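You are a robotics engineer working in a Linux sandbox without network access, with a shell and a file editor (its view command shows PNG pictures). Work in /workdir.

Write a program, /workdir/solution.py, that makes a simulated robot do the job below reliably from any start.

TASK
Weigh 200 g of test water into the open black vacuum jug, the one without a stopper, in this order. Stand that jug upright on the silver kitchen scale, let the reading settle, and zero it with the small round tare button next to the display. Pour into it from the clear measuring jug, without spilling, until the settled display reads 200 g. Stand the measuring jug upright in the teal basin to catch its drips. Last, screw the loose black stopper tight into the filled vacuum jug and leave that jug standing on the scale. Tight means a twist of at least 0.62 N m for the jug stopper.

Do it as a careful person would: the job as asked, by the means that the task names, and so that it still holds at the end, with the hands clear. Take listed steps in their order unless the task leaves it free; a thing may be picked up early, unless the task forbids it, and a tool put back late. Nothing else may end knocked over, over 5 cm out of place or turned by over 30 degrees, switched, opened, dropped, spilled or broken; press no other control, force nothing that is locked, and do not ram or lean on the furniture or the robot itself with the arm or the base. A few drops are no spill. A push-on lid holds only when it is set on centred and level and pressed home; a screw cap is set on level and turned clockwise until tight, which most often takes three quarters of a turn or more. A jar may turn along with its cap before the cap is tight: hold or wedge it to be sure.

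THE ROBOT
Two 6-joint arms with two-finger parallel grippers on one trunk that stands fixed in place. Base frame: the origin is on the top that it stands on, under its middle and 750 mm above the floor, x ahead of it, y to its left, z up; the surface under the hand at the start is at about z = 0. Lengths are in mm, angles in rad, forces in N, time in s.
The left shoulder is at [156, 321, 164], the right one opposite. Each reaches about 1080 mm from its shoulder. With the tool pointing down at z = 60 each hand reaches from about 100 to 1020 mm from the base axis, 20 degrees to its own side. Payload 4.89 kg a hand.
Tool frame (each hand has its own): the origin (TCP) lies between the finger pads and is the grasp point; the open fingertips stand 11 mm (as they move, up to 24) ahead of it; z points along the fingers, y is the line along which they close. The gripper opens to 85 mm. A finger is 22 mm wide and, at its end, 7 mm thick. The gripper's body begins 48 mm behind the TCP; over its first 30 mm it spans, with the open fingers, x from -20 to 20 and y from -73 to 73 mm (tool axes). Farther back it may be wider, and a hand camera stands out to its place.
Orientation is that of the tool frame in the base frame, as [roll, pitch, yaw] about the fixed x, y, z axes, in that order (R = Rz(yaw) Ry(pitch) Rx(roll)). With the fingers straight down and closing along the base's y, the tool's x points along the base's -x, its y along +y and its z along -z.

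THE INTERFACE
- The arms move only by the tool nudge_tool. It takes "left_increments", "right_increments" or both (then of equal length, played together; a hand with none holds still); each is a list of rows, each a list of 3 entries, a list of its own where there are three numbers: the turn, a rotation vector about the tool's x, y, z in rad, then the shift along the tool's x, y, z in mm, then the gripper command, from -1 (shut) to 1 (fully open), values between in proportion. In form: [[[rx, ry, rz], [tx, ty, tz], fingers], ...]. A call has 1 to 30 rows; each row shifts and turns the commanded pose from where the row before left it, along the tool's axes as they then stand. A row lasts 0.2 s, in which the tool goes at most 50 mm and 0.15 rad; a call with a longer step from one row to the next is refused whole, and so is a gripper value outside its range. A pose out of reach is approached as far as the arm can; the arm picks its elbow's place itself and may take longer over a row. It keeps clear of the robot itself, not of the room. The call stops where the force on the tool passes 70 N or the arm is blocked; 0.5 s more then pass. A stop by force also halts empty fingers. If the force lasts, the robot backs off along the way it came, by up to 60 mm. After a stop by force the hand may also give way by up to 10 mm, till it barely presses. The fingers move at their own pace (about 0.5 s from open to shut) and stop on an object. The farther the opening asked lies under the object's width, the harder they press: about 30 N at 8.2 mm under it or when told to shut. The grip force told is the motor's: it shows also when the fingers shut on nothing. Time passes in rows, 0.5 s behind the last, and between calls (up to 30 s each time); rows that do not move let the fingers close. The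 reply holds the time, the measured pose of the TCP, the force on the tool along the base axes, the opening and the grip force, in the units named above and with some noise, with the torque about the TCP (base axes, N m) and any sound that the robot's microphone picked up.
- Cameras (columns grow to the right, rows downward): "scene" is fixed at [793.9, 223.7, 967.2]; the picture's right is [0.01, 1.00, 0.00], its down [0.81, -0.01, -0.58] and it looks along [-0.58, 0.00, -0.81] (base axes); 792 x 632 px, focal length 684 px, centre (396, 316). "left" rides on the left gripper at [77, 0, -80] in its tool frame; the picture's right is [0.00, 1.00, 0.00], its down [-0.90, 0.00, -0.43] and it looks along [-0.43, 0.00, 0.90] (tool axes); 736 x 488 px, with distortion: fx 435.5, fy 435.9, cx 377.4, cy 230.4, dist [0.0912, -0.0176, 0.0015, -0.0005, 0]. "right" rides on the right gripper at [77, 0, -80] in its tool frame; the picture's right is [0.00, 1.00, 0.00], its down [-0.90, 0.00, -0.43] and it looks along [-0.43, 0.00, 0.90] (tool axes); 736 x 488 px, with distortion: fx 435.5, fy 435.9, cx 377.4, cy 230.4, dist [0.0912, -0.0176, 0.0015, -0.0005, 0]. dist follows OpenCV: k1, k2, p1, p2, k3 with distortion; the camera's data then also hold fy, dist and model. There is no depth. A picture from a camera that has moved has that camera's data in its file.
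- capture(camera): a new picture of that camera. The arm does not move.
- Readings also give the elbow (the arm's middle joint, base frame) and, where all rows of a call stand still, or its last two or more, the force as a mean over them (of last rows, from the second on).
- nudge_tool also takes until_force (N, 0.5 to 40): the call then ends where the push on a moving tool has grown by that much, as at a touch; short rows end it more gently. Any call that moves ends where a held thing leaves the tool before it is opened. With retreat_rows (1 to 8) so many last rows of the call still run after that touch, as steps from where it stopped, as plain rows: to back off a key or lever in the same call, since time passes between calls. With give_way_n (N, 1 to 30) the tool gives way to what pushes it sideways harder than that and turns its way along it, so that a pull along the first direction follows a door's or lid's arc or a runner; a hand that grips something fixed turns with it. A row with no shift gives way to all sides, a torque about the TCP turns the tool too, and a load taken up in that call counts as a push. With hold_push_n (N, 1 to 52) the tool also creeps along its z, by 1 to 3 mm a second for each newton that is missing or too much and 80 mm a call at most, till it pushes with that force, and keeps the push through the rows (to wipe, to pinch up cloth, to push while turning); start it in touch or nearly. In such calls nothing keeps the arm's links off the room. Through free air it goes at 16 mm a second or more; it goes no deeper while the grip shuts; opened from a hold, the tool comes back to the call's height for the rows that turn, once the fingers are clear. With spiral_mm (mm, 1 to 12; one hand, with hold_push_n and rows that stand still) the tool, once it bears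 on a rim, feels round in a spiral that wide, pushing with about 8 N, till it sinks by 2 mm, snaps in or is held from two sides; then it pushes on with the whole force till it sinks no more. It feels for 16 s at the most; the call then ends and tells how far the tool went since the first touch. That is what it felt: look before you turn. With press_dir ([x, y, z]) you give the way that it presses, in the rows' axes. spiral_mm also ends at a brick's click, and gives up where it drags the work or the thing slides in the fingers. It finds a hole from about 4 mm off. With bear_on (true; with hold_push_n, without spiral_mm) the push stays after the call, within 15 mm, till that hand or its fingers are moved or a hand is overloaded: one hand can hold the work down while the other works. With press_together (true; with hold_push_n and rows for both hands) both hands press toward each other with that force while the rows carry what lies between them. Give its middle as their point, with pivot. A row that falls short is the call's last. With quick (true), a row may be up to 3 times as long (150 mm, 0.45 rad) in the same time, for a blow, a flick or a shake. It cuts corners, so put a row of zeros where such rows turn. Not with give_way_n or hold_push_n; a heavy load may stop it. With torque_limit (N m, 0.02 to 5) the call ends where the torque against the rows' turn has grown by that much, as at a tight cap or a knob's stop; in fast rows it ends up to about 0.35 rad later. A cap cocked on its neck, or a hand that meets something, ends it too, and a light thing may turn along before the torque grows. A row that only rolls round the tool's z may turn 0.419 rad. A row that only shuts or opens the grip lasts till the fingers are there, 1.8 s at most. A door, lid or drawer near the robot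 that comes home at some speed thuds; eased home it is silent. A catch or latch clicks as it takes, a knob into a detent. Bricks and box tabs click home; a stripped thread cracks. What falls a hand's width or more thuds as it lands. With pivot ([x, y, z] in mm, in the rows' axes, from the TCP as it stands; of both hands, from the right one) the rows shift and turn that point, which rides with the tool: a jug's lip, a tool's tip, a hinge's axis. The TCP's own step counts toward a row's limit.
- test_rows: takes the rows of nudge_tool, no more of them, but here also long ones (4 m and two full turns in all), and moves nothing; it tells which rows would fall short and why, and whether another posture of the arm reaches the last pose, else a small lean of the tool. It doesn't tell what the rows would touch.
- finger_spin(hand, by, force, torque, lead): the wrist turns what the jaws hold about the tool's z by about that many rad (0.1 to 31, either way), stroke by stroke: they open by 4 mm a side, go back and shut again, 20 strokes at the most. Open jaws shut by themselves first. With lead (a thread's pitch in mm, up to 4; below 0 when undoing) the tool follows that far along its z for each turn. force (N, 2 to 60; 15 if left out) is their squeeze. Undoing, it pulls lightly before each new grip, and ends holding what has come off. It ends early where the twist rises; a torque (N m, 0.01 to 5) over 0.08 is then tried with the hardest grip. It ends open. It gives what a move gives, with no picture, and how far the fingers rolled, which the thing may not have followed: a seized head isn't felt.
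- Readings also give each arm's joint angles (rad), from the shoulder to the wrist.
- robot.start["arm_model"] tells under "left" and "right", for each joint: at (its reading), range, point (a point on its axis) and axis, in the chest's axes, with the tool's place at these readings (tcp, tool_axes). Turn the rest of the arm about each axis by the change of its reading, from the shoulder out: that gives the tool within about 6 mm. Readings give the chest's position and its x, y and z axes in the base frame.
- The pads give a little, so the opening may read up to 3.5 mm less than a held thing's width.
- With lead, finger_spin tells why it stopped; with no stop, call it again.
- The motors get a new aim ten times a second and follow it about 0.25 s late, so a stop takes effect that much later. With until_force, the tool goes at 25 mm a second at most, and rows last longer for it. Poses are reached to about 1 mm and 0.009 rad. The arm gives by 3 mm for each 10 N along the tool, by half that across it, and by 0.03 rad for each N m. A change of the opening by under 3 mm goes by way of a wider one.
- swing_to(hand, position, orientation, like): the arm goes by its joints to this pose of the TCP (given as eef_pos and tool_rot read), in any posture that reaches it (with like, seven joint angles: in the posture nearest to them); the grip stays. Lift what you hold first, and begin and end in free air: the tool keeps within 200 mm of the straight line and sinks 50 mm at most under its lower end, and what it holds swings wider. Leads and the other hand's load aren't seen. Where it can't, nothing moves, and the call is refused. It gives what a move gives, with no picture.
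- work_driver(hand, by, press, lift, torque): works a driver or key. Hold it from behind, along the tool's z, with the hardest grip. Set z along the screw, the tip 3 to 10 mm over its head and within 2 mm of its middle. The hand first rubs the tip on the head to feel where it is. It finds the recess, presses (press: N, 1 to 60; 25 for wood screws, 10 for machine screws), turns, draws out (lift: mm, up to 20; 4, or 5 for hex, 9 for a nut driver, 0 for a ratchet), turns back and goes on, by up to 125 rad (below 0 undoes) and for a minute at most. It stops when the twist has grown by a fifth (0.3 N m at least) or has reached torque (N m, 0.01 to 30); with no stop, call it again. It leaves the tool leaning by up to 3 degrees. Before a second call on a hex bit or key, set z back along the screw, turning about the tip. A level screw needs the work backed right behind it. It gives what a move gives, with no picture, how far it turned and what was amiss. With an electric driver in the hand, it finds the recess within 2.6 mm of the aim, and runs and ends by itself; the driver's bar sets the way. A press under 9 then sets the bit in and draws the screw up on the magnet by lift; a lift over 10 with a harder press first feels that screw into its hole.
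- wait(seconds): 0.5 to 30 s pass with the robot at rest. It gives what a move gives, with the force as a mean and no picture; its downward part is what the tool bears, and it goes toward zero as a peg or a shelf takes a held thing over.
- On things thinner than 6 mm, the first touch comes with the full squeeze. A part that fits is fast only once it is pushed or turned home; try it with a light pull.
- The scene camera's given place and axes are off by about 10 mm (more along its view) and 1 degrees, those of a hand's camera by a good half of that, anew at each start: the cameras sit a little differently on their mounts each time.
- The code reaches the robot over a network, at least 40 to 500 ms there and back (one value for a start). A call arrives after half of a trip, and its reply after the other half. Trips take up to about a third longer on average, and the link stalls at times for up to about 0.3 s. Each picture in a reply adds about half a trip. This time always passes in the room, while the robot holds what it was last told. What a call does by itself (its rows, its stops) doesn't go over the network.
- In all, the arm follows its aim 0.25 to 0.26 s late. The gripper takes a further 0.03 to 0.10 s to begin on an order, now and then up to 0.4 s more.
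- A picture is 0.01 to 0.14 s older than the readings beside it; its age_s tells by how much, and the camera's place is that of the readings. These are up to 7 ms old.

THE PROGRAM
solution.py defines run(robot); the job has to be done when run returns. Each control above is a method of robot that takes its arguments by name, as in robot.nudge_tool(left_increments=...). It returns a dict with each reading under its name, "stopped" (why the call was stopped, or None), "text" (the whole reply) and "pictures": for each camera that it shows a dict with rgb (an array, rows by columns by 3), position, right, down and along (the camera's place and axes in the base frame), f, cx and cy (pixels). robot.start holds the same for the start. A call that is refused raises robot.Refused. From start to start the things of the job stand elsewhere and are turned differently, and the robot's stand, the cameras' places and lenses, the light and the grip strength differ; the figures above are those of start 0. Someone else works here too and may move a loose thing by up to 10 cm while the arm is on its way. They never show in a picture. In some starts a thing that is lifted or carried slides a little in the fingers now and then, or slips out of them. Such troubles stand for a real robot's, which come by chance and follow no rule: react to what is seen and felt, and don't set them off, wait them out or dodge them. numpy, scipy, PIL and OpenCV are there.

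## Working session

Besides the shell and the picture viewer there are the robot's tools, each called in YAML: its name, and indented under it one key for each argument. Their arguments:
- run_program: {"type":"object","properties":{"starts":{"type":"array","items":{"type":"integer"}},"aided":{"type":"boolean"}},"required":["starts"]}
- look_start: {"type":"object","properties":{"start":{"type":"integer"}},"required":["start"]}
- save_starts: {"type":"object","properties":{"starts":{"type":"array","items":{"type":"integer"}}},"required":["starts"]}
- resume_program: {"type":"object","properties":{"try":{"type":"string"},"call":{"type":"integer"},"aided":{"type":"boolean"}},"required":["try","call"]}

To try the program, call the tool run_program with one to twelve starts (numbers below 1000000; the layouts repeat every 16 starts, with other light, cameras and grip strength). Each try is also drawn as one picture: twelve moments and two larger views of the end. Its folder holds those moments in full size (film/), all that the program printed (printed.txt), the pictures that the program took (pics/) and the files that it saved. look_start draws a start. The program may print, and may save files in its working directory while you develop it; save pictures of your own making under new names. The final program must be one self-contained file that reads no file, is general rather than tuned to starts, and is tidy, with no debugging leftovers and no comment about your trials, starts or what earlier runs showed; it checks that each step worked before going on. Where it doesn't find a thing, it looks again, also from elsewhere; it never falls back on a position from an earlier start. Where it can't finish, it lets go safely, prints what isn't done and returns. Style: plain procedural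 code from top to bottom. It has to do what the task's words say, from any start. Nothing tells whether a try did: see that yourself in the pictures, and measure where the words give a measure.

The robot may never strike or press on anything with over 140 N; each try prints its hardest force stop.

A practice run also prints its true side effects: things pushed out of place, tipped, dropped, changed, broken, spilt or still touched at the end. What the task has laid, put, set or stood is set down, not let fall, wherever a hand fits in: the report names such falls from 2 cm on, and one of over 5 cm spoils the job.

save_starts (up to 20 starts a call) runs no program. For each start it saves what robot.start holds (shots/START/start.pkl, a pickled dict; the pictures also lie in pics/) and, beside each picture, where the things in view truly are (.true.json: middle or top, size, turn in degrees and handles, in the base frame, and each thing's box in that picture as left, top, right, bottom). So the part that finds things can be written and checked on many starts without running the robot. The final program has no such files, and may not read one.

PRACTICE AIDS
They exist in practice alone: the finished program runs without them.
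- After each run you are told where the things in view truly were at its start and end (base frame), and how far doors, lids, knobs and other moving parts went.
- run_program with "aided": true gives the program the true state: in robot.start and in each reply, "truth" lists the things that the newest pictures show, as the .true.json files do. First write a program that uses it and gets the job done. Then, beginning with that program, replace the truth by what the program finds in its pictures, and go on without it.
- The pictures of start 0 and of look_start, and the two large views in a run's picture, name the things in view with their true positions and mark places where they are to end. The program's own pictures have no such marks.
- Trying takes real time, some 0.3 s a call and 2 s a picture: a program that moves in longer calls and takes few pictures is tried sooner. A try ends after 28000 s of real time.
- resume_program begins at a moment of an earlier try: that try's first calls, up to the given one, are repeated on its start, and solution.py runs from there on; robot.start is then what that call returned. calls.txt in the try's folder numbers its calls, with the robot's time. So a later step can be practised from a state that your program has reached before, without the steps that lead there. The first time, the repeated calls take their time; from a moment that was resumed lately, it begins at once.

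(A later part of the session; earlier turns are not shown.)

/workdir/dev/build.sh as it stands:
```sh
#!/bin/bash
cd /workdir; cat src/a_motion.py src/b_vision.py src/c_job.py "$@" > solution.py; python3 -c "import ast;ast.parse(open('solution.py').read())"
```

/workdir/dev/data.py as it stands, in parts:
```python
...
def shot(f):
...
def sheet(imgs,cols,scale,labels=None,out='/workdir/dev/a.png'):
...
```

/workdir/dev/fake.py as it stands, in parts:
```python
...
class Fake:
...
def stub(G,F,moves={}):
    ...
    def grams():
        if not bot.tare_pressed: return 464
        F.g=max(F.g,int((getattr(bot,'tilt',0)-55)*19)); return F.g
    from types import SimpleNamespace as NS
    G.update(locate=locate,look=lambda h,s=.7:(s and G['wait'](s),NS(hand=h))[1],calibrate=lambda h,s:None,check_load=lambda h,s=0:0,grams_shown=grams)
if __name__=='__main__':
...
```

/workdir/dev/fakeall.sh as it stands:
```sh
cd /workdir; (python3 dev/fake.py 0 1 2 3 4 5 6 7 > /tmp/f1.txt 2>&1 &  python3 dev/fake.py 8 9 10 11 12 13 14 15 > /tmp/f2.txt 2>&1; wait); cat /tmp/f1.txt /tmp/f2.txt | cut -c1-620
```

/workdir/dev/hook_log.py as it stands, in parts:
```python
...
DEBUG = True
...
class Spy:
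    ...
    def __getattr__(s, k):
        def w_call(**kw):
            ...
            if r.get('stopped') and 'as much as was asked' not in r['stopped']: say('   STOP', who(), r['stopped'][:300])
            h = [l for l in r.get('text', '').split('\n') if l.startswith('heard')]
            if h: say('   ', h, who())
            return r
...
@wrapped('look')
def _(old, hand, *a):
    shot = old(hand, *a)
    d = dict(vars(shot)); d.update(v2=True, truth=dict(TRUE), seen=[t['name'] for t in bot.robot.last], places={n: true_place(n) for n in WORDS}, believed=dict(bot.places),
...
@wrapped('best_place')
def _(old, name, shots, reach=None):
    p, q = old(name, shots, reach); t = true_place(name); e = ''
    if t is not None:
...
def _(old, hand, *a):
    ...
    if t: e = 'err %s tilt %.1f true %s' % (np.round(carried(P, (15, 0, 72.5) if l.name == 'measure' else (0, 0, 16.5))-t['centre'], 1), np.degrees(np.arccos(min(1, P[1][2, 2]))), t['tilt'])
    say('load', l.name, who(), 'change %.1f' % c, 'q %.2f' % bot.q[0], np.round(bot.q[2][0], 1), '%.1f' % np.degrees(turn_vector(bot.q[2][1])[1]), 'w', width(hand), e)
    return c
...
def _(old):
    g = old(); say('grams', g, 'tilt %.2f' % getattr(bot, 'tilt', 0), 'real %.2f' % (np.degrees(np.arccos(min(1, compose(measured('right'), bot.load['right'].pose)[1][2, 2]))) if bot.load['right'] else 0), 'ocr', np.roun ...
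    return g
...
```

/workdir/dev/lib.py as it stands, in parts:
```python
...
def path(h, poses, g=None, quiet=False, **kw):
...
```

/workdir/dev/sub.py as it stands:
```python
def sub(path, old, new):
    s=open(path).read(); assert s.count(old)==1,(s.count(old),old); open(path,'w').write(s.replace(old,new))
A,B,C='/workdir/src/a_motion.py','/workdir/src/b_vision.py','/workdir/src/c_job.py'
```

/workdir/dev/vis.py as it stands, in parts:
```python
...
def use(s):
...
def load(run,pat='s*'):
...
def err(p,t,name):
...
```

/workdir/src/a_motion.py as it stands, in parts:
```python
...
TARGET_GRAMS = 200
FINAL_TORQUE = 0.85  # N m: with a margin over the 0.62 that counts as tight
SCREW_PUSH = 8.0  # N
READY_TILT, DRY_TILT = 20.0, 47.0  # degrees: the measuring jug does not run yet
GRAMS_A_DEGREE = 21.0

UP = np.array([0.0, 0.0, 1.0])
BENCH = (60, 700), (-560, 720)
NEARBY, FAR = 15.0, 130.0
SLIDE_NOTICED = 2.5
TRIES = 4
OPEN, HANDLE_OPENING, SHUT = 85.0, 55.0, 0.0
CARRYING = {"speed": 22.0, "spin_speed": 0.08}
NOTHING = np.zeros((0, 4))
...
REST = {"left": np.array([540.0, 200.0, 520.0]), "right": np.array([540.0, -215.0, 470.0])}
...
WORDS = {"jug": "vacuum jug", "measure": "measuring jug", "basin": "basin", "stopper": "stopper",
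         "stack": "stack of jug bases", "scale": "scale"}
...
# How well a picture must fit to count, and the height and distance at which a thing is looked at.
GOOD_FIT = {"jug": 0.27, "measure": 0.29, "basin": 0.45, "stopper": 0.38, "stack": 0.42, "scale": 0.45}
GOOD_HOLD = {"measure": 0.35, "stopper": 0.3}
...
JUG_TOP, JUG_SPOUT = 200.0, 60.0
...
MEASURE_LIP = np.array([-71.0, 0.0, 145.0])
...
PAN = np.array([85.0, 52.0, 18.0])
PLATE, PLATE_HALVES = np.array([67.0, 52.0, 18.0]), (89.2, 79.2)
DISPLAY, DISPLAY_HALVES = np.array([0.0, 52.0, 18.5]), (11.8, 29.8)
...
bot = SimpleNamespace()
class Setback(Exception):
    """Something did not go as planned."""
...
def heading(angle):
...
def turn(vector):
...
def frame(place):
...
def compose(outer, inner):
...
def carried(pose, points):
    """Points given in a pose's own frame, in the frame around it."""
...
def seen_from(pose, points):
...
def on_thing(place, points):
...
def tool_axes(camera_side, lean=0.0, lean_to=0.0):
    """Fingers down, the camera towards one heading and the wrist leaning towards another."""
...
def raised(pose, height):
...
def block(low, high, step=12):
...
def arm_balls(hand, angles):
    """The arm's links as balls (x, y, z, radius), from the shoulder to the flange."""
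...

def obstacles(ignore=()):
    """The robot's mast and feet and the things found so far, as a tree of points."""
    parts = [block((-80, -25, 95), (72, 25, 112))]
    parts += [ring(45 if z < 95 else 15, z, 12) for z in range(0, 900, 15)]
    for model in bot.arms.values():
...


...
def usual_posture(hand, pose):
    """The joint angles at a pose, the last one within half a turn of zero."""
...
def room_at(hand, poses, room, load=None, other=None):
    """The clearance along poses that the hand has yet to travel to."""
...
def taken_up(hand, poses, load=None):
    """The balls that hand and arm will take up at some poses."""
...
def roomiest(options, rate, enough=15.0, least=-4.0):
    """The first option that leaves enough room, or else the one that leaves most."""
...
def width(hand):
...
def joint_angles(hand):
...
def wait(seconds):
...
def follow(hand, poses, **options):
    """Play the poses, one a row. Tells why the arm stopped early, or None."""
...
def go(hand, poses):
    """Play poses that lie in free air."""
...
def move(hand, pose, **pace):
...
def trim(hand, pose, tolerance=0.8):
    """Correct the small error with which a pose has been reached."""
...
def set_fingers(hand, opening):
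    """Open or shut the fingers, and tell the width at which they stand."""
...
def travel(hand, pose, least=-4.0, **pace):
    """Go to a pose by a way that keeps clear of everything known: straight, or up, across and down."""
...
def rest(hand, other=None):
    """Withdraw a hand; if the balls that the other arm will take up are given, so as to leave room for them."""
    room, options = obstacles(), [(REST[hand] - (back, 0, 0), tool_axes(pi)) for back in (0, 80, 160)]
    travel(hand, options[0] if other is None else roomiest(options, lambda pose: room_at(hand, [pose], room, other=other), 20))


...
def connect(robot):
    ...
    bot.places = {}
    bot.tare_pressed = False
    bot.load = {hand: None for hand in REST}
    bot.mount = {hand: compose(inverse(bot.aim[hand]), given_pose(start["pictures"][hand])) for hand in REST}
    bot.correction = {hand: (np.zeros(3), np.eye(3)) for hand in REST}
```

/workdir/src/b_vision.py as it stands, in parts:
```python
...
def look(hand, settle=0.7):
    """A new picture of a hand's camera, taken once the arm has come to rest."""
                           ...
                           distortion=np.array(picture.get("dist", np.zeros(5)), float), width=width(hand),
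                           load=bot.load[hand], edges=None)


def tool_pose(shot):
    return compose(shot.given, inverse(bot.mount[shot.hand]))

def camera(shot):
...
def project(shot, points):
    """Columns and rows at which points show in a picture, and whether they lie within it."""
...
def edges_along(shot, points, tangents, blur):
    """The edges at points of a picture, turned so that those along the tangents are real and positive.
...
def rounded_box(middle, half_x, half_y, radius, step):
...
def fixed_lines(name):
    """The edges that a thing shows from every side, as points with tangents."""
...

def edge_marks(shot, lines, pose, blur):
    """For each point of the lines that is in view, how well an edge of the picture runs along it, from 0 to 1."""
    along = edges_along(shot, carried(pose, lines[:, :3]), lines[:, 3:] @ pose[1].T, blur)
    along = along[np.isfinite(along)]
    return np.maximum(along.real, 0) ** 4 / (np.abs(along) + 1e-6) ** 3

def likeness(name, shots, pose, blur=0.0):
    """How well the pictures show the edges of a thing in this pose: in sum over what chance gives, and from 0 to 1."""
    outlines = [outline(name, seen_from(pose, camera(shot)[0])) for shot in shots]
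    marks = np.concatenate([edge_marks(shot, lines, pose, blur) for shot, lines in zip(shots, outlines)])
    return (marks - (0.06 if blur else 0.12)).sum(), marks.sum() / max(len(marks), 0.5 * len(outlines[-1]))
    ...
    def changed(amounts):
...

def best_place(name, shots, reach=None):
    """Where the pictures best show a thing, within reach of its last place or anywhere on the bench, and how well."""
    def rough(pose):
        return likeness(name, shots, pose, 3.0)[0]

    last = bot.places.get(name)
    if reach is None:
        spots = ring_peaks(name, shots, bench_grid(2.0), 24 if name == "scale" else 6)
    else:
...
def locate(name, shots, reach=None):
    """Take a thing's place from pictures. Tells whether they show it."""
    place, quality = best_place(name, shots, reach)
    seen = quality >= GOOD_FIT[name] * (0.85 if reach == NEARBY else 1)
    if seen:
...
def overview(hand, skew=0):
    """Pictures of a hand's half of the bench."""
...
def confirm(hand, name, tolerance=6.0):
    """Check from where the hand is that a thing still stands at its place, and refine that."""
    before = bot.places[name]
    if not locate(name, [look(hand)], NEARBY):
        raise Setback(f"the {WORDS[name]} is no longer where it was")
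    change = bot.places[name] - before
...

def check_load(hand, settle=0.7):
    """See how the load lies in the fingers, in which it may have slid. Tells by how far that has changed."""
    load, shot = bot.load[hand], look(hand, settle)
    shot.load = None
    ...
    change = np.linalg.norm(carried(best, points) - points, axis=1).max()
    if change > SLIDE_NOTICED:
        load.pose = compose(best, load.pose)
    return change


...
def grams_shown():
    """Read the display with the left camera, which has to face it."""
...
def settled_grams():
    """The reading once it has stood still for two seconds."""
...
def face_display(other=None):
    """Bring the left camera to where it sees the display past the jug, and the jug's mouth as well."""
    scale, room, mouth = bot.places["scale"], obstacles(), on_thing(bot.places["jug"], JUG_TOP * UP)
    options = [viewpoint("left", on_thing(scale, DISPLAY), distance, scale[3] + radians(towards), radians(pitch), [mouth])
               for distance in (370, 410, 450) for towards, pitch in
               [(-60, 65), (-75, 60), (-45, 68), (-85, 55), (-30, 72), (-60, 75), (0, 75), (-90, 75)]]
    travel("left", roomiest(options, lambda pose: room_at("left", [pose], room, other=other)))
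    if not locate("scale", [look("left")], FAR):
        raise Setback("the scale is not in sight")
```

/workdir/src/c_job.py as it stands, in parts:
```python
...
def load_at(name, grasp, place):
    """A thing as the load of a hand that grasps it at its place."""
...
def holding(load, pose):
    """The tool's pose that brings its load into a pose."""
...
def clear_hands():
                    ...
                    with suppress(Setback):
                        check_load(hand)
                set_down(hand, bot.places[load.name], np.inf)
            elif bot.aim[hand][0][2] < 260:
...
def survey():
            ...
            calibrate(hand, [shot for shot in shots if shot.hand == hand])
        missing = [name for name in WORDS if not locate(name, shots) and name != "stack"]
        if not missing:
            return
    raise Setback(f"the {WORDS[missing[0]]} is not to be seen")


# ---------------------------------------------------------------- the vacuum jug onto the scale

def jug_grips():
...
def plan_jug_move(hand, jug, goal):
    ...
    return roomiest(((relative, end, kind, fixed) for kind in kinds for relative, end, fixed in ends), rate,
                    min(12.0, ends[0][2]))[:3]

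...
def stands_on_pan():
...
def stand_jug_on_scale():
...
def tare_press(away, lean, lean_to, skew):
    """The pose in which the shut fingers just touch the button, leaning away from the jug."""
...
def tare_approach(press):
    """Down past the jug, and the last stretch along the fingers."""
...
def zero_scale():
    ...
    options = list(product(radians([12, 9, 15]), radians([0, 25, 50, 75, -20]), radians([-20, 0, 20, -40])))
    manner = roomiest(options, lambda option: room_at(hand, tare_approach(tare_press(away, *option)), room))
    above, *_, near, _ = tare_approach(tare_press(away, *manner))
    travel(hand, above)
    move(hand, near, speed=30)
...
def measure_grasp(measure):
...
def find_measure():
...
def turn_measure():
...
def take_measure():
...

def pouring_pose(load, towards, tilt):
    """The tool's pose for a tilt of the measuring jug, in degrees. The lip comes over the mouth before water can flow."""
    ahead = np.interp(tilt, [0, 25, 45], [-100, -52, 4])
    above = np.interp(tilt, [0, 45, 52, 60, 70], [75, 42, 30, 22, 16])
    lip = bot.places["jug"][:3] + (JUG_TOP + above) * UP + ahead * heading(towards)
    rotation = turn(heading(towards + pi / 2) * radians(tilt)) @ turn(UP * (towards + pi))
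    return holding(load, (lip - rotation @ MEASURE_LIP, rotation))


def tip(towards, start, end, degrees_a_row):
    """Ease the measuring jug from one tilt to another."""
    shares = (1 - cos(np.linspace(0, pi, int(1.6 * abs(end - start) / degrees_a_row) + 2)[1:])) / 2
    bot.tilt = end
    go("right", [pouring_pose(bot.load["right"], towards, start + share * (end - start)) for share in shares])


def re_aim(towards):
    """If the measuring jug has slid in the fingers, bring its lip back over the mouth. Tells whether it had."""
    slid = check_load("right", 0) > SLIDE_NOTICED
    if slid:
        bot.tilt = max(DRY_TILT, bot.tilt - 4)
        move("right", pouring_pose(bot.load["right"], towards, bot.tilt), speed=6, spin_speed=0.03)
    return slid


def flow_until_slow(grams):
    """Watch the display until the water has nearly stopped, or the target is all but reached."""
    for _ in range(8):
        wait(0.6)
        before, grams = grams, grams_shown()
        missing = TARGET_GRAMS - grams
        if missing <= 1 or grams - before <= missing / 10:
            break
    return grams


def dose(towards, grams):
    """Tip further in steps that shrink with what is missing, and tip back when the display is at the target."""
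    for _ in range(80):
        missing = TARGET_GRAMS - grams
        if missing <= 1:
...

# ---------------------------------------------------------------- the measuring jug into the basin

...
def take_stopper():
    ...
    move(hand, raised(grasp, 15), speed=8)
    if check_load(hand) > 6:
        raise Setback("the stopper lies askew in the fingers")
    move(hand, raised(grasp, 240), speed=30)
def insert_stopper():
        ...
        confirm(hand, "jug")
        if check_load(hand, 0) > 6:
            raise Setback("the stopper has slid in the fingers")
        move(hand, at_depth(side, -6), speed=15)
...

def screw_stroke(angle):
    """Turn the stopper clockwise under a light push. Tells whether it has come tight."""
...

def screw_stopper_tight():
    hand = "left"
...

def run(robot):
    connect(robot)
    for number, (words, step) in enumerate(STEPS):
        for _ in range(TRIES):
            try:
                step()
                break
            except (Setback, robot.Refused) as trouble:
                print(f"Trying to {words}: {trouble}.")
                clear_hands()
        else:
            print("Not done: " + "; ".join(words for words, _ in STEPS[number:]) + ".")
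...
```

```bash
cd /workdir; cp -r src dev/src_old_3; cat > /tmp/e.py <<'E'
exec(open('/workdir/dev/sub.py').read())
sub(A,'''def obstacles(ignore=()):
    """The robot's mast and feet and the things found so far, as a tree of points."""
    parts = [block((-80, -25, 95), (72, 25, 112))]
''','''def obstacles(ignore=()):
    """The robot's mast and feet and the things found so far, as a tree of points."""
    parts = [block(*BRACKET)]
''')
sub(A,'''BENCH = (60, 700), (-560, 720)
''','''BENCH = (60, 700), (-560, 720)
BRACKET = (-80, -25, 95), (72, 25, 112)  # on the robot's mast
''')
sub(B,'''                           load=bot.load[hand], edges=None)
''','''                           load=bot.load[hand], edges=None, blinds=blinds({side: joint_angles(side) for side in REST}))
''')
sub(B,'''def tool_pose(shot):
''','''def blinds(postures):
    """What may hide the scale, as balls: the arms in these postures, the mast's bracket and the vacuum jug."""
    corners = block(np.add(BRACKET[0], 8), np.add(BRACKET[1], -8))
    balls = [arm_balls(hand, angles)[:-3] * (1, 1, 1, 0.85) for hand, angles in postures.items()]
    balls.append(np.c_[corners, np.full(len(corners), 12)])
    if "jug" in bot.places:
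        pose = compose(bot.aim["left"], bot.load["left"].pose) if bot.load["left"] else frame(bot.places["jug"])
        spine = [(0, 0, 50, 68), (0, 0, 80, 67), (0, 0, 110, 62), (0, 0, 145, 55), (0, 0, 180, 44)]
        balls.append(np.array([(*carried(pose, ball[:3]), ball[3]) for ball in spine]))
    return np.vstack(balls)


def sight_gaps(eye, points, balls):
    """By how much the line of sight to each point misses the nearest ball."""
    rays, middles = points - eye, balls[:, :3] - eye
    lengths = np.linalg.norm(rays, axis=1)
    along = middles @ rays.T / lengths
    nearest = np.clip(along, 0, lengths)
    return (np.sqrt((middles ** 2).sum(axis=1)[:, None] - nearest * (2 * along - nearest)) - balls[:, 3:]).min(axis=0)


def tool_pose(shot):
''')
sub(B,'''    along = edges_along(shot, carried(pose, lines[:, :3]), lines[:, 3:] @ pose[1].T, blur)
    along = along[np.isfinite(along)]
''','''    points = carried(pose, lines[:, :3])
    along = edges_along(shot, points, lines[:, 3:] @ pose[1].T, blur)
    along = along[np.isfinite(along) & (sight_gaps(camera(shot)[0], points, shot.blinds) > 0 if blinded else True)]
''')
sub(B,'def edge_marks(shot, lines, pose, blur):','def edge_marks(shot, lines, pose, blur, blinded=False):')
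sub(B,'edge_marks(shot, lines, pose, blur) for shot','edge_marks(shot, lines, pose, blur, name == "scale") for shot')
E
python3 /tmp/e.py
cat >> dev/vis.py <<'E'
def with_blinds(s):
    """rebuild blinds for shots saved without them"""
    use(s)
    if hasattr(s,'blinds'): return s
    k=int(s.file.split('start')[-1].split('/')[0])%16
    st=pickle.load(open(f'/workdir/shots/{k}/start.pkl','rb'))
    bot.arms={h:{a:np.array(v,float) for a,v in m.items()} for h,m in st['arm_model'].items()}
    bot.chest=np.array(st["chest axes"],float).T,np.array(st["chest position"],float)
    bot.load={'left':None,'right':None}; q=usual_posture(s.hand,tool_pose(s))
    if 'r_confirm_scale' in s.file:
        bot.places['jug']=np.r_[on_thing(bot.places['scale'],PAN+(5,3,12)),0]
    s.blinds=blinds({s.hand:q} if q is not None else {}); return s
E
cat > /tmp/v.py <<'E'
exec(open('/workdir/dev/vis.py').read())
S=[load(*a.split('/'))[0] for a in ['017_start16/s108*','017_start28/s066*','017_start19/s085*','017_start19/s061*']]
I=[]
for s in S:
    with_blinds(s); im=s.rgb.copy(); P=on_thing(s.places['scale'],block((-120,-130,18),(260,230,18),5)[::2]); g=sight_gaps(camera(s)[0],P,s.blinds); c,r,i=project(s,P)
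    for x,y in zip(c[i&(g<0)],r[i&(g<0)]): cv2.circle(im,(int(x),int(y)),1,(255,0,0),-1)
    I.append(im)
sheet(I,2,0.8,[s.file[-40:] for s in S])
E
python3 /tmp/v.py
```

```text
(no output)
```

View /workdir/dev/a.png

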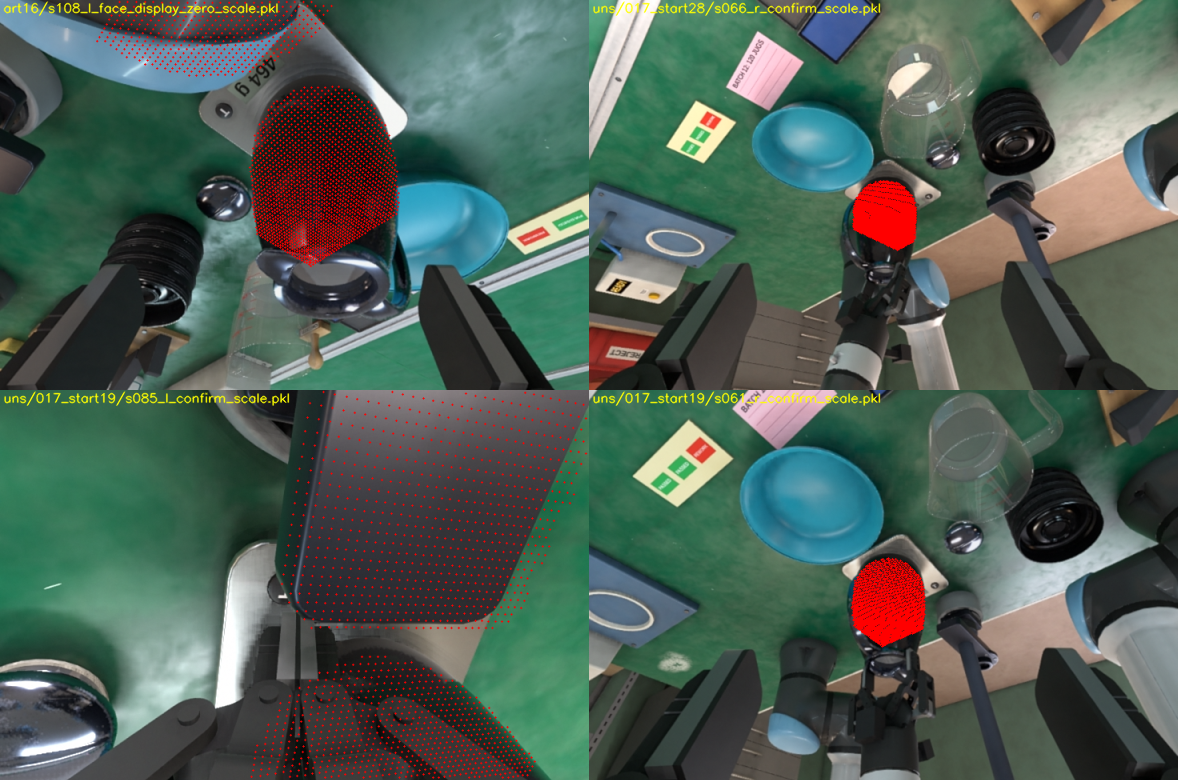

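```bash
cd /workdir; cat > /tmp/e.py <<'E'
exec(open('/workdir/dev/sub.py').read())
sub(B,"[:-3] * (1, 1, 1, 0.85) for hand","[:-3] for hand")
# --- confirm / locate
sub(B,'''    before = bot.places[name]
    if not locate(name, [look(hand)], NEARBY):
''','''    before, shot = bot.places[name], look(hand)
    if name == "scale" and len(edge_marks(shot, fixed_lines(name), frame(before), 0, True)) < 0.3 * len(fixed_lines(name)):
        return before
    if not locate(name, [shot], NEARBY):
''')
sub(B,'''    """Check from where the hand is that a thing still stands at its place, and refine that."""''',
'''    """Check from where the hand is that a thing still stands at its place, unless that is hidden, and refine it."""''')
sub(B,'''def best_place(name, shots, reach=None):
    """Where the pictures best show a thing, within reach of its last place or anywhere on the bench, and how well."""
    def rough(pose):
        return likeness(name, shots, pose, 3.0)[0]

    last = bot.places.get(name)
    if reach is None:
''','''def best_place(name, shots, last=None, reach=None):
    """Where the pictures best show a thing, within reach of its last place or anywhere on the bench, and how well."""
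    def rough(pose):
        return likeness(name, shots, pose, 3.0)[0]

    if reach is None:
''')
sub(B,'''    place, quality = best_place(name, shots, reach)
    seen =''','''    place, quality = best_place(name, shots, bot.places.get(name), reach)
    if name == "jug" and len(shots) > 1 and "scale" in bot.places:
        # It may stand on the bench, on the pan, or aslant on the scale's edge.
        near = np.all(np.abs(seen_from(frame(bot.places["scale"]), place[:3]) - PLATE)[:2] < np.add(PLATE_HALVES, 60))
        for height in (0, PAN[2] / 2, PAN[2]) if near else (0,):
            if height != place[2]:
                other, better = best_place(name, shots, np.r_[place[:2], height, place[3]], 2 * NEARBY)
                if better > quality + 0.02 or not near:
                    place, quality = other, better
    seen =''')
# --- check_load
sub(B,'''def check_load(hand, settle=0.7):
    """See how the load lies in the fingers, in which it may have slid. Tells by how far that has changed."""
''','''def check_load(hand, settle=0.7, ignore=0.0):
    """See how the load lies in the fingers, in which it may have slid. Tells the change in mm, if over those to ignore."""
''')
sub(B,'''    if change > SLIDE_NOTICED:
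        load.pose = compose(best, load.pose)
    return change
''','''    if DEBUG: bot.change = change
    if change <= ignore:
        return 0.0
    load.pose = compose(best, load.pose)
    return change
''')
sub(A,"SLIDE_NOTICED = 2.5\nTRIES = 4\n","SLIDE = 6.0  # a load that seems to have moved more than this has slid in the fingers\nTRIES = 5\n")
sub(C,'''    if check_load(hand) > 6:
''','''    if check_load(hand, ignore=SLIDE):
''')
sub(C,'''        if check_load(hand, 0) > 6:
''','''        if check_load(hand, 0, SLIDE):
''')
sub(C,'''                        check_load(hand)
''','''                        check_load(hand, ignore=SLIDE)
''')
# --- display view
sub(B,'''    scale, room, mouth = bot.places["scale"], obstacles(), on_thing(bot.places["jug"], JUG_TOP * UP)
    options =''','''    scale, room, mouth = bot.places["scale"], obstacles(), on_thing(bot.places["jug"], JUG_TOP * UP)
    display = on_thing(scale, rounded_box(DISPLAY, *DISPLAY_HALVES, 0.5, 12))

    def rate(pose):
        angles = usual_posture("left", pose)
        if angles is None:
            return -1000.0
        sight = sight_gaps(compose(pose, bot.mount["left"])[0], display, blinds({"left": angles})).min()
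        return min(room_at("left", [pose], room, other=other), 10 + 2 * sight)

    options =''')
sub(B,'''    travel("left", roomiest(options, lambda pose: room_at("left", [pose], room, other=other)))
''','''    travel("left", roomiest(options, rate))
''')
# --- rest
sub(A,'''    room, options = obstacles(), [(REST[hand] - (back, 0, 0), tool_axes(pi)) for back in (0, 80, 160)]
    travel(hand, options[0] if other is None else roomiest(options, lambda pose: room_at(hand, [pose], room, other=other), 20))
''','''    room = obstacles()
    options = [(REST[hand] + (x, y, 0), tool_axes(pi)) for x, y in ((0, 0), (-80, 0), (-160, 0), (-40, 70), (-80, 130))]
    travel(hand, options[0] if other is None else roomiest(options, lambda pose: room_at(hand, [pose], room, other=other), 35))
''')
sub(C,'''    manner = roomiest(options, lambda option: room_at(hand, tare_approach(tare_press(away, *option)), room))
    above, *_, near, _ = tare_approach(tare_press(away, *manner))
''','''    manner = roomiest(options, lambda option: room_at(hand, tare_approach(tare_press(away, *option)), room, other=NOTHING))
    above, *_, near, _ = tare_approach(tare_press(away, *manner))
    rest("right", taken_up(hand, [bot.aim[hand], above, near]))
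''')
# --- dosing
s=open(C).read(); a=s.index('def pouring_pose'); b=s.index('# ---------------------------------------------------------------- the measuring jug into the basin')
s=s[:a]+'''def pouring_pose(load, towards, tilt):
    """The tool's pose for a tilt of the measuring jug, in degrees. The lip comes over the mouth before water can flow."""
    ahead = np.interp(tilt, [0, 25, 45], [-100, -52, 4])
    above = np.interp(tilt, [0, 45, 52, 60, 70], [75, 42, 30, 22, 16])
    lip = bot.places["jug"][:3] + (JUG_TOP + above) * UP + ahead * heading(towards)
    rotation = turn(heading(towards + pi / 2) * radians(tilt)) @ turn(UP * (towards + pi))
    return holding(load, (lip - rotation @ MEASURE_LIP, rotation))


def tip(tilt, degrees_a_row=1.2, back_after=None):
    """Ease the measuring jug to a tilt; if a number of seconds is given, stay there for so long and come back."""
    shares = (1 - cos(np.linspace(0, pi, int(1.6 * abs(tilt - bot.tilt) / degrees_a_row) + 2))) / 2
    poses = [pouring_pose(bot.load["right"], bot.towards, bot.tilt + share * (tilt - bot.tilt)) for share in shares]
    if back_after is None:
        bot.tilt = tilt
    else:
        poses += poses[-1:] * round(back_after / 0.2) + poses[-2::-1]
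    go("right", poses[1:])


def re_aim():
    """If the measuring jug has slid in the fingers, bring its lip back over the mouth, a little short of running."""
    if check_load("right", 0, SLIDE):
        bot.brink -= 1.5
        bot.tilt = min(bot.tilt, bot.brink)
        move("right", pouring_pose(bot.load["right"], bot.towards, bot.tilt), speed=8, spin_speed=0.03)


def watch_stream():
    """Watch the display until the water runs slowly. Tells the grams still missing, or 0 if they are about to come."""
    missing, rise = TARGET_GRAMS - grams_shown(), np.inf
    while missing > 3 and rise > missing / 10:
        wait(0.5)
        rise = missing - (TARGET_GRAMS - grams_shown())
        missing -= rise
        if missing <= rise + 1:
            return 0
    return missing


def stream(missing):
    """Tip further in steps that shrink with what is missing, until only the last grams are."""
    for _ in range(40):
        if missing <= LAST_GRAMS or bot.brink > STEEPEST_TILT:
            return
        re_aim()
        bot.brink += np.clip(0.6 * missing / GRAMS_A_DEGREE, 0.25, 2.5)
        tip(bot.brink, 0.6)
        missing = watch_stream()


def dose():
    """Pour most of the water in a stream and the rest in dashes, after each of which the display settles."""
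    missing = TARGET_GRAMS - settled_grams()
    for _ in range(25):
        if missing <= 0:
            return
        if bot.brink > STEEPEST_TILT:
            break
        if missing > LAST_GRAMS:
            stream(missing)
            tip(bot.brink - 5)
        else:
            re_aim()
            tip(bot.brink, back_after=0.4 * missing)
        before, missing = missing, TARGET_GRAMS - settled_grams()
        if before - missing < before / 3:
            bot.brink += 0.2
    raise Setback(f"the display does not rise above {TARGET_GRAMS - missing} g")


def pour():
    hand = "right"
    rest("left")
    set_fingers(hand, HANDLE_OPENING)
    find_measure()
    turn_measure()
    measure, tilts = bot.places["measure"], np.arange(READY_TILT, 76, 5)
    load, room = load_at("measure", measure_grasp(measure), measure), obstacles(["measure"])
    bot.towards = roomiest(radians([90, 105, 75, 120, 60]),
                           lambda a: room_at(hand, [pouring_pose(load, a, tilt) for tilt in tilts], room, load, NOTHING), 10)
    face_display(np.vstack([taken_up(hand, [pouring_pose(load, bot.towards, tilt) for tilt in tilts[::3]], load),
                            taken_up(hand, [raised(measure_grasp(measure), height) for height in (0, 130)])]))
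    if settled_grams() >= TARGET_GRAMS:
        return
    take_measure()
    move(hand, raised(bot.aim[hand], 130), speed=20)
    bot.tilt = READY_TILT
    travel(hand, pouring_pose(bot.load[hand], bot.towards, bot.tilt), **CARRYING)
    for _ in range(TRIES):
        check_load(hand)
        confirm("left", "scale")
        confirm("left", "jug")
        trim(hand, pouring_pose(bot.load[hand], bot.towards, bot.tilt))
        try:
            bot.brink = max(DRY_TILT, bot.brink - 1)
            tip(max(DRY_TILT, bot.brink - 5), 2.6)
            trim(hand, bot.aim[hand])
            dose()
        finally:
            if width(hand) > 5:
                tip(min(bot.tilt, DRY_TILT), 2.0)
                tip(READY_TILT, 2.6)
        grams = settled_grams()
        if grams > TARGET_GRAMS:
            print(f"The display reads {grams} g.")
        if grams >= TARGET_GRAMS:
            return
    raise Setback(f"the display keeps falling below {TARGET_GRAMS} g")


'''+s[b:]
open(C,'w').write(s)
sub(A,'''READY_TILT, DRY_TILT = 20.0, 47.0  # degrees: the measuring jug does not run yet
GRAMS_A_DEGREE = 21.0
''','''READY_TILT, DRY_TILT, STEEPEST_TILT = 20.0, 47.0, 85.0  # degrees; the measuring jug does not run up to the second
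GRAMS_A_DEGREE, LAST_GRAMS = 21.0, 7
''')
sub(A,'''    bot.tare_pressed = False
''','''    bot.tare_pressed = False
    bot.brink = DRY_TILT  # the tilt at which the water is thought to begin to run
''')
# --- screwing
s=open(C).read(); a=s.index('def screw_stroke'); b=s.index('def screw_stopper_tight')
s=s[:a]+'''def twist_on(angle):
    """Turn the stopper clockwise under a light push. Tells whether the final torque stopped that."""
    hand = "left"
    position, rotation = bot.aim[hand]
    axis = compose(bot.aim[hand], bot.load[hand].pose)[0]
    poses = [(axis + spin @ (position - axis), spin @ rotation) for spin in (turn(-angle * k / 10 * UP) for k in range(1, 11))]
    why = follow(hand, poses, hold_push_n=SCREW_PUSH, torque_limit=max(0.1, FINAL_TORQUE - twist()))
    if why and "torque" not in why:
        raise Setback(f"the stopper could not be turned ({why})")
    return bool(why) or twist() > FINAL_TORQUE - 0.1


def screw_stroke(angle):
    """One stroke of the wrist. Tells whether the stopper has come tight, which a second, slow twist must bear out."""
    while angle >= 0.64:
        angle -= 0.64
        if twist_on(0.64):
            angle -= 0.3
            if twist_on(0.3):
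                return True
    return False


'''+s[b:]
open(C,'w').write(s)
# --- recovery
sub(C,'''def run(robot):
    connect(robot)
    for number, (words, step) in enumerate(STEPS):
        for _ in range(TRIES):
            try:
                step()
''','''def run(robot):
    connect(robot)
    for number, (words, step) in enumerate(STEPS):
        for attempt in range(TRIES):
            try:
                if attempt and number:
                    look_again()
                    if number > 1 and not stands_on_pan():
                        stand_jug_on_scale()
                step()
''')
sub(C,'''# ---------------------------------------------------------------- the vacuum jug onto the scale
''','''def look_again():
    """After a setback, see where everything stands now."""
    shots = []
    for hand in ("right", "left"):
        shots += overview(hand)
        rest(hand)
    for name in ("scale", "jug", "measure", "basin", "stopper", "stack"):
        if shots and name in bot.places and not locate(name, shots, FAR):
            locate(name, shots)


# ---------------------------------------------------------------- the vacuum jug onto the scale
''')
sub(C,'''        missing = [name for name in WORDS if not locate(name, shots) and name != "stack"]
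        if not missing:
            return
    raise Setback(f"the {WORDS[missing[0]]} is not to be seen")


''','''        missing = [name for name in WORDS if not locate(name, shots) and name != "stack"]
        if not missing:
            return
    raise Setback(f"the {WORDS[missing[0]]} is not to be seen")


''')
H='/workdir/dev/hook_log.py'
sub(H,'''def _(old, name, shots, reach=None):
    p, q = old(name, shots, reach)''','''def _(old, name, shots, last=None, reach=None):
    p, q = old(name, shots, last, reach)''')
sub(H,'''def _(old, hand, *a):
    c = old(hand, *a); l =''','''def _(old, hand, *a, **k):
    c = old(hand, *a, **k); l =''')
sub(H,"'change %.1f' % c,","'change %.1f%s' % (bot.change, '' if c else '-'),")
sub(H,'''            h = [l for l in r.get('text', '').split('\\n') if l.startswith('heard')]''','''            h = [l for l in r.get('text', '').split('\\n') if l.startswith('heard') or 'out of reach' in l]''')
sub(H,"'tilt %.2f' % getattr(bot, 'tilt', 0), 'real","'tilt %.2f' % getattr(bot, 'tilt', 0), 'brink %.2f' % bot.brink, 'real")
E
python3 /tmp/e.py; cat dev/t_chance.py; grep -n "best_place(" dev/t_*.py
```

```text
exec(open('/workdir/dev/vis.py').read())
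import re
rng=np.random.default_rng(0); R={}
for a in sys.argv[1:]:
  for run in sorted(glob.glob('/workdir/runs/'+a.split('/')[0])):
    for s in load(os.path.basename(run),a.split('/')[1]):
        name=s.file[:-4].split('_')[-1]; use(s); p0=s.believed[name].copy(); key=(name,s.hand,s.load.name if s.load else '')
        q0=best_place(name,[s],NEARBY)[1]; Q=[]
        for k in range(3):
            bot.places[name]=p0+np.r_[heading(rng.uniform(0,7))*rng.uniform(25,100),rng.uniform(-.3,.3)]
            Q.append(best_place(name,[s],NEARBY)[1])
        R.setdefault(key,[[],[]]); R[key][0].append(q0); R[key][1]+=Q
for k,(a,b) in R.items(): print(k,len(a),'true',np.percentile(a,[0,20,50,100]),'chance',np.percentile(b,[50,90,97,100]))
dev/t_chance.py:8:        q0=best_place(name,[s],NEARBY)[1]; Q=[]
dev/t_chance.py:11:            Q.append(best_place(name,[s],NEARBY)[1])
dev/t_find.py:5:        t=time.time(); p,q=best_place(name,S); T=S[-1].places[name]
dev/t_local.py:13:            t=time.time(); p,q=best_place(name,[s],15); out.append('%s %.2f'%(np.round(err(p,T,name),1),q))
```

```bash
cd /workdir; cat > /tmp/e.py <<'E'
exec(open('/workdir/dev/sub.py').read())
sub(C,'''        if shots and name in bot.places and not locate(name, shots, FAR):
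            locate(name, shots)
''','''        if shots and name in bot.places and bot.places[name][2] < JUG_TOP / 2 and not locate(name, shots, FAR):
            locate(name, shots)
''')
sub(C,'''            stream(missing)
            tip(bot.brink - 5)
''','''            stream(missing)
            bot.brink -= 0.2
            tip(bot.brink - 5)
''')
E
python3 /tmp/e.py
cat > dev/t_scale.py <<'E'
exec(open('/workdir/dev/vis.py').read())
rng=np.random.default_rng(0)
for run in sorted(glob.glob('/workdir/runs/'+sys.argv[1])):
    seen=set()
    for s in load(os.path.basename(run),'s*confirm_scale')+load(os.path.basename(run),'s*face_display*'):
        key=(s.file.split('/')[-1][5:],round(s.given[0][2]/30))
        if key in seen: continue
        seen.add(key); with_blinds(s); p0=s.believed['scale'].copy()
        share=len(edge_marks(s,fixed_lines('scale'),frame(p0),0,True))/len(fixed_lines('scale'))
        p,q=best_place('scale',[s],p0,NEARBY)
        Q=[best_place('scale',[s],p0+np.r_[heading(rng.uniform(0,7))*rng.uniform(25,100),rng.uniform(-.3,.3)],NEARBY)[1] for k in range(3)]
        print(s.file[19:-4],'share %.2f q %.2f'%(share,q),err(p,s.places['scale'],'scale'),np.round(Q,2),flush=True)
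E
python3 dev/t_scale.py '017*'
cat > dev/t_heights.py <<'E'
exec(open('/workdir/dev/vis.py').read())
for run in sorted(glob.glob('/workdir/runs/'+sys.argv[1])):
    S=load(os.path.basename(run),'s*find_jug')
    for a,b in zip(S[::2],S[1::2]):
        use(b); T=b.places['jug']; o=[]
        for h in (0,9,18):
            p,q=best_place('jug',[a,b],np.r_[T[:2],h,T[3]],30); o.append('%d: %.2f %s'%(h,q,err(p,T,'jug')))
        print(b.file[19:-4],T[2],*o,flush=True)
E
python3 dev/t_heights.py '017*'
```

```text
tart16/s095_r_confirm_scale share 0.68 q 0.66 [-1.53 -0.21 -0.32] [0.24 0.16 0.16]
tart16/s138_l_confirm_scale share 0.73 q 0.69 [ 0.01 -0.17 -0.22] [0.   0.69 0.09]
tart16/s108_l_face_display_zero_scale share 0.32 q 0.48 [-0.54  0.84 -0.65] [0.48 0.11 0.12]
tart17/s060_r_confirm_scale share 0.68 q 0.63 [ 3.55 -2.02  0.38] [0.21 0.23 0.22]
tart17/s083_l_confirm_scale share 0.74 q 0.65 [ 0.16 -0.15 -0.42] [0.08 0.39 0.21]
tart17/s1359_l_confirm_scale share 0.40 q 0.52 [ 0.17 -0.3  -0.76] [0.25 0.11 0.06]
tart17/s139_l_confirm_scale share 0.46 q 0.60 [ 0.3  -0.59 -0.54] [0.27 0.19 0.24]
tart17/s073_l_face_display_zero_scale share 0.61 q 0.60 [ 0.32 -0.47 -0.56] [0.19 0.09 0.14]
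tart17/s111_l_face_display_pour share 0.51 q 0.64 [ 0.23 -0.38 -0.62] [0.18 0.03 0.15]
tart17/s1329_l_face_display_pour share 0.40 q 0.52 [ 0.12 -0.24 -0.74] [0.22 0.19 0.28]
tart19/s061_r_confirm_scale share 0.60 q 0.69 [-0.55 -0.49  0.1 ] [0.24 0.2  0.16]
tart19/s085_l_confirm_scale share 0.17 q 0.24 [-0.91 -1.31 -0.02] [0.18 0.11 0.09]
tart19/s075_l_face_display_zero_scale share 0.82 q 0.69 [-0.86 -0.39 -0.27] [0.17 0.13 0.17]
tart21/s130_r_confirm_scale share 0.64 q 0.73 [-0.36 -1.69  0.12] [0.16 0.19 0.17]
tart21/s153_l_confirm_scale share 0.78 q 0.63 [-0.72  1.13 -0.38] [0.27 0.21 0.16]
tart21/s217_l_confirm_scale share 0.81 q 0.70 [-1.14  0.79 -0.26] [0.19 0.26 0.15]
tart21/s143_l_face_display_zero_scale share 0.81 q 0.67 [-1.1   0.98 -0.21] [0.21 0.18 0.29]
tart21/s187_l_face_display_pour share 0.81 q 0.70 [-1.17  0.73 -0.21] [0.31 0.24 0.26]
tart24/s061_r_confirm_scale share 0.62 q 0.71 [ 0.35 -0.96  0.26] [0.18 0.19 0.24]
tart24/s087_l_confirm_scale share 0.77 q 0.61 [ 0.29  0.57 -0.32] [0.1  0.08 0.04]
tart24/s164_l_confirm_scale share 0.77 q 0.70 [ 0.18  0.88 -0.26] [0.21 0.15 0.11]
tart24/s077_l_face_display_zero_scale share 0.77 q 0.68 [ 0.02  1.07 -0.43] [0.25 0.32 0.34]
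tart24/s132_l_face_display_pour share 0.77 q 0.71 [ 0.21  0.92 -0.27] [0.16 0.13 0.17]
tart28/s066_r_confirm_scale share 0.68 q 0.55 [ 1.07 -0.47 -0.21] [0.15 0.19 0.54]
tart30/s059_r_confirm_scale share 0.54 q 0.78 [-1.36  0.81  0.1 ] [0.28 0.08 0.25]
tart30/s071_l_face_display_zero_scale share 0.82 q 0.70 [-0.05  1.36 -0.22] [0.16 0.23 0.27]
tart31/s060_r_confirm_scale share 0.66 q 0.65 [ 0.38  0.96 -0.13] [0.12 0.16 0.16]
tart31/s083_l_confirm_scale share 0.73 q 0.64 [ 1.44  1.41 -0.35] [0.07 0.12 0.13]
tart31/s142_l_confirm_scale share 0.75 q 0.68 [ 0.23  0.87 -0.5 ] [0.17 0.16 0.15]
tart31/s073_l_face_display_zero_scale share 0.74 q 0.66 [-0.08  1.05 -0.67] [0.09 0.11 0.15]
tart31/s111_l_face_display_pour share 0.75 q 0.69 [ 0.2   0.99 -0.53] [0.15 0.15 0.17]
tart16/s043_l_find_jug 0.0 0: 0.45 [-0.23  0.2   1.55] 9: 0.35 [-1.48 -0.68  2.13] 18: 0.27 [-6.06 -2.41  1.97]
tart16/s075_l_find_jug 0.0 0: 0.45 [0.59 0.41 1.54] 9: 0.35 [-0.38 -0.09  2.02] 18: 0.28 [-8.47 -1.9   1.06]
tart17/s043_l_find_jug 0.0 0: 0.47 [ 0.64 -0.79 -1.47] 9: 0.38 [-0.23 -2.96 -1.89] 18: 0.29 [ 0.18 -4.84 -1.53]
tart19/s043_l_find_jug 0.0 0: 0.43 [ 0.09  0.1  -1.33] 9: 0.35 [-1.64 -1.72 -1.66] 18: 0.24 [-3.98 -2.66 -2.5 ]
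tart21/s043_l_find_jug 0.0 0: 0.44 [ 0.12  1.46 -1.46] 9: 0.36 [-0.94 -0.85 -2.46] 18: 0.27 [-2.9  -5.49 -4.35]
tart21/s078_l_find_jug 0.0 0: 0.42 [-0.15  0.56  1.46] 9: 0.36 [-0.27 -0.14  1.04] 18: 0.27 [-1.78 -1.06  0.31]
tart21/s115_l_find_jug 0.0 0: 0.41 [0.13 0.65 1.8 ] 9: 0.34 [-1.65  0.84  2.23] 18: 0.26 [-5.52  1.9   3.81]
tart21/s379_r_find_jug 18.0 0: 0.28 [-2.75  6.13  1.26] 9: 0.34 [-3.73  5.36  0.15] 18: 0.38 [-0.86  1.32  0.34]
tart24/s043_l_find_jug 0.0 0: 0.44 [0.87 0.69 0.88] 9: 0.36 [-0.84  0.    1.76] 18: 0.26 [-10.5   -3.4    7.34]
tart24/s295_r_find_jug 18.0 0: 0.28 [0.61 5.35 1.67] 9: 0.33 [-2.3   4.31  1.36] 18: 0.38 [-0.37  0.43  0.97]
tart28/s043_l_find_jug 0.0 0: 0.42 [-0.81 -1.07 -1.81] 9: 0.33 [-2.22 -2.32 -2.2 ] 18: 0.24 [-9.06 -5.18  0.04]
tart28/s098_l_find_jug 0.0 0: 0.42 [-0.55 -0.41 -1.57] 9: 0.34 [-1.56 -1.67 -1.72] 18: 0.24 [-4.93 -3.3  -3.31]
tart28/s148_l_find_jug 0.0 0: 0.42 [ 0.02 -1.07 -0.86] 9: 0.33 [-1.93 -2.1  -1.96] 18: 0.25 [-5.27 -3.48 -3.46]
tart28/s198_l_find_jug 0.0 0: 0.42 [-0.5  -1.44 -2.17] 9: 0.33 [-1.52 -2.26 -2.22] 18: 0.25 [-5.54 -3.47 -4.08]
tart30/s043_l_find_jug 0.0 0: 0.48 [1.45 1.94 0.68] 9: 0.35 [-0.27  1.06  1.32] 18: 0.25 [-2.82  0.44  0.82]
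tart31/s044_l_find_jug 0.0 0: 0.42 [ 0.82  1.62 -1.99] 9: 0.34 [-0.47  0.27 -2.1 ] 18: 0.25 [-3.21 -0.59 -3.24]
```

```bash
cd /workdir; cat > /tmp/e.py <<'E'
exec(open('/workdir/dev/sub.py').read())
sub(B,"< 0.3 * len(fixed_lines(name))","< 0.36 * len(fixed_lines(name))")
sub(B if False else A,'"stack": 0.42, "scale": 0.45}','"stack": 0.42, "scale": 0.42}')
F='/workdir/dev/fake.py'
sub(F,"check_load=lambda h,s=0:0,","check_load=lambda h,s=0,ignore=0:0,edge_marks=lambda s,l,*a:l,")
sub(F,"int((getattr(bot,'tilt',0)-55)*19)","int((bot.brink-55)*19)")
E
python3 /tmp/e.py; time bash dev/fakeall.sh
```

```text
== 0 9s zero_scale 41 21 | The display reads 201 g. | The job is done. | 218 458s end TIGHT {}
== 1 11s tt<find 12 -59 | tt<find 12 -92 | zero_scale 57 18 | The display reads 201 g. | rest<insert_stopper 5 33 | tt<find 14 -9 | tt<find 14 -17 | tt<find 14 11 | The job is done. | 217 453s end TIGHT {('stand_jug_on_scale', 'l', 'jug'): (9, 0)}
== 2 8s zero_scale 60 14 | The display reads 201 g. | The job is done. | 231 482s end TIGHT {('zero_scale', 'l', 'jug'): (10, 20), ('pour', 'r', 'stack'): (10, 0)}
== 3 9s tt<stand_jug_on_scale 8 12 | travel<rest<zero_scale 8 11 | zero_scale 60 7 | The display reads 201 g. | The job is done. | 233 506s end TIGHT {('survey', 'l', 'jug'): (12, 0), ('stand_jug_on_scale', 'r', 'stack'): (6, 0), ('zero_scale', 'r', 'stack'): (6, 0), ('zero_scale', 'l', 'jug'): (7, 20), ('pour', 'r', 'stack'): (9, 0)}
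== 4 6s zero_scale 41 16 | The display reads 201 g. | rest<insert_stopper 5 31 | The job is done. | 221 472s end TIGHT {('survey', 'l', 'jug'): (6, 0), ('zero_scale', 'l', 'jug'): (11, 20)}
== 5 8s tt<find 12 -38 | tt<find 12 -76 | zero_scale 59 18 | The display reads 201 g. | The job is done. | 222 483s end TIGHT {('stand_jug_on_scale', 'l', 'jug'): (9, 0)}
== 6 8s plan_jug_move<stand_jug_on_scale 25 13 | zero_scale 60 14 | The display reads 201 g. | The job is done. | 220 471s end TIGHT {}
== 7 9s plan_jug_move<stand_jug_on_scale 61 22 | zero_scale 60 14 | The display reads 201 g. | The job is done. | 231 484s end TIGHT {('zero_scale', 'l', 'jug'): (11, 20)}
== 8 8s SWING [ 63. 796. 569.] | SWING [-83. 545. 662.] | SWING [ -9. 270. 683.] | SWING [243. 126. 633.] | SWING [540. 200. 520.] | zero_scale 60 10 | The display reads 201 g. | The job is done. | 237 503s end TIGHT {('zero_scale', 'l', 'jug'): (4, 20)}
== 9 7s zero_scale 41 21 | The display reads 201 g. | The job is done. | 220 468s end TIGHT {}
== 10 7s zero_scale 44 18 | The display reads 201 g. | The job is done. | 217 455s end TIGHT {}
== 11 10s tt<find 12 -13 | tt<find 12 -81 | travel<stand_jug_on_scale 14 10 | travel<rest<zero_scale 8 15 | zero_scale 60 7 | travel<turn_measure<pour 14 12 | The display reads 201 g. | The job is done. | 233 505s end TIGHT {('stand_jug_on_scale', 'r', 'stack'): (7, 0), ('stand_jug_on_scale', 'l', 'jug'): (5, 0), ('zero_scale', 'r', 'stack'): (7, 0), ('zero_scale', 'l', 'jug'): (7, 20), ('pour', 'r', 'stack'): (6, 0)}
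== 12 11s plan_jug_move<stand_jug_on_scale 73 14 | zero_scale 57 18 | The display reads 201 g. | tt<find 14 -3 | tt<find 14 -12 | tt<find 14 14 | The job is done. | 219 472s end TIGHT {}
== 13 11s tt<find 12 13 | zero_scale 60 12 | travel<turn_measure<pour 14 6 | travel<pour 14 15 | The display reads 201 g. | The job is done. | 235 512s end TIGHT {('survey', 'r', 'stack'): (11, 0), ('zero_scale', 'l', 'jug'): (4, 20), ('pour', 'r', 'stack'): (5, 0)}
== 14 8s tt<find 12 11 | zero_scale 60 12 | rest<zero_scale 5 22 | The display reads 201 g. | The job is done. | 232 492s end TIGHT {('zero_scale', 'l', 'jug'): (4, 20), ('pour', 'r', 'stack'): (9, 0)}
== 15 17s plan_jug_move<stand_jug_on_scale 289 23 | zero_scale 60 14 | The display reads 201 g. | rest<insert_stopper 5 27 | tt<find 14 2 | tt<find 14 -5 | tt<find 10 11 | tt<find 14 5 | tt<find 14 9 | travel<take_stopper<insert_stopper 14 13 | The job is done. | 220 481s end TIGHT {('stand_jug_on_scale', 'l', 'jug'): (6, 0), ('zero_scale', 'l', 'jug'): (7, 0), ('insert_stopper', 'r', 'mast'): (10, 24)}
real	1m20.418s
user	2m26.810s
sys	0m0.278s
```

```bash
cd /workdir; cat > /tmp/w.py <<'E'
import sys; sys.path.insert(0,'/workdir/dev')
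from fake import *
for k in map(int,sys.argv[1:]):
    G,out=load(k); F=Fake(G,k); stub(G,F); old=G['roomiest']
    def rm(options,rate,enough=15.,least=-4.):
        if 'plan_jug_move' in G['who'](1):
            options=list(options); R=[(rate(o),o[2],round(o[3]),np.round(np.degrees(o[1][3]))) for o in options]
            for lift in (30,75): print('LIFT',lift,sorted([r for r in R if r[1][0]==lift],key=lambda r:-r[0])[:3],file=out)
            print({n:np.round(p,1).tolist() for n,p in G['bot'].places.items()},file=out)
        return old(options,rate,enough,least)
    G['roomiest']=rm; G['STEPS']=G['STEPS'][:2]; G['run'](F); sys.stdout=out
E
python3 /tmp/w.py 15
```

```text
LIFT 30 [(np.float64(10.531125787514394), (np.float64(30.0), 0, 0, 1), 23, np.float64(12.0)), (np.float64(10.531125787514394), (np.float64(30.0), 0, 0, 1), 23, np.float64(12.0)), (np.float64(10.44965316071412), (np.float64(30.0), 0, 0, 1), 23, np.float64(0.0))]
LIFT 75 [(np.float64(22.775493209647504), (75, 0, 0, 1), 23, np.float64(0.0)), (np.float64(18.95043237159996), (75, 0, 0, 1), 23, np.float64(-12.0)), (np.float64(15.040464376661589), (75, 0, 0, 1), 23, np.float64(12.0))]
{'jug': [334.2, 514.7, 0.0, 1.9], 'measure': [325.0, -50.0, 0.0, -1.6], 'basin': [383.0, 220.0, 0.0, 0.0], 'stopper': [155.0, 40.0, 0.0, 0.0], 'stack': [145.0, -100.0, 0.0, 0.0], 'scale': [78.0, 148.0, 0.0, 0.0]}
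```

```bash
cd /workdir; python3 - <<'E'
exec(open('/workdir/dev/sub.py').read())
sub(C,"min(12.0, ends[0][2]))","min(10.0, ends[0][2]))")
E
dev/build.sh dev/hook_log.py
```

```text
(no output)
```

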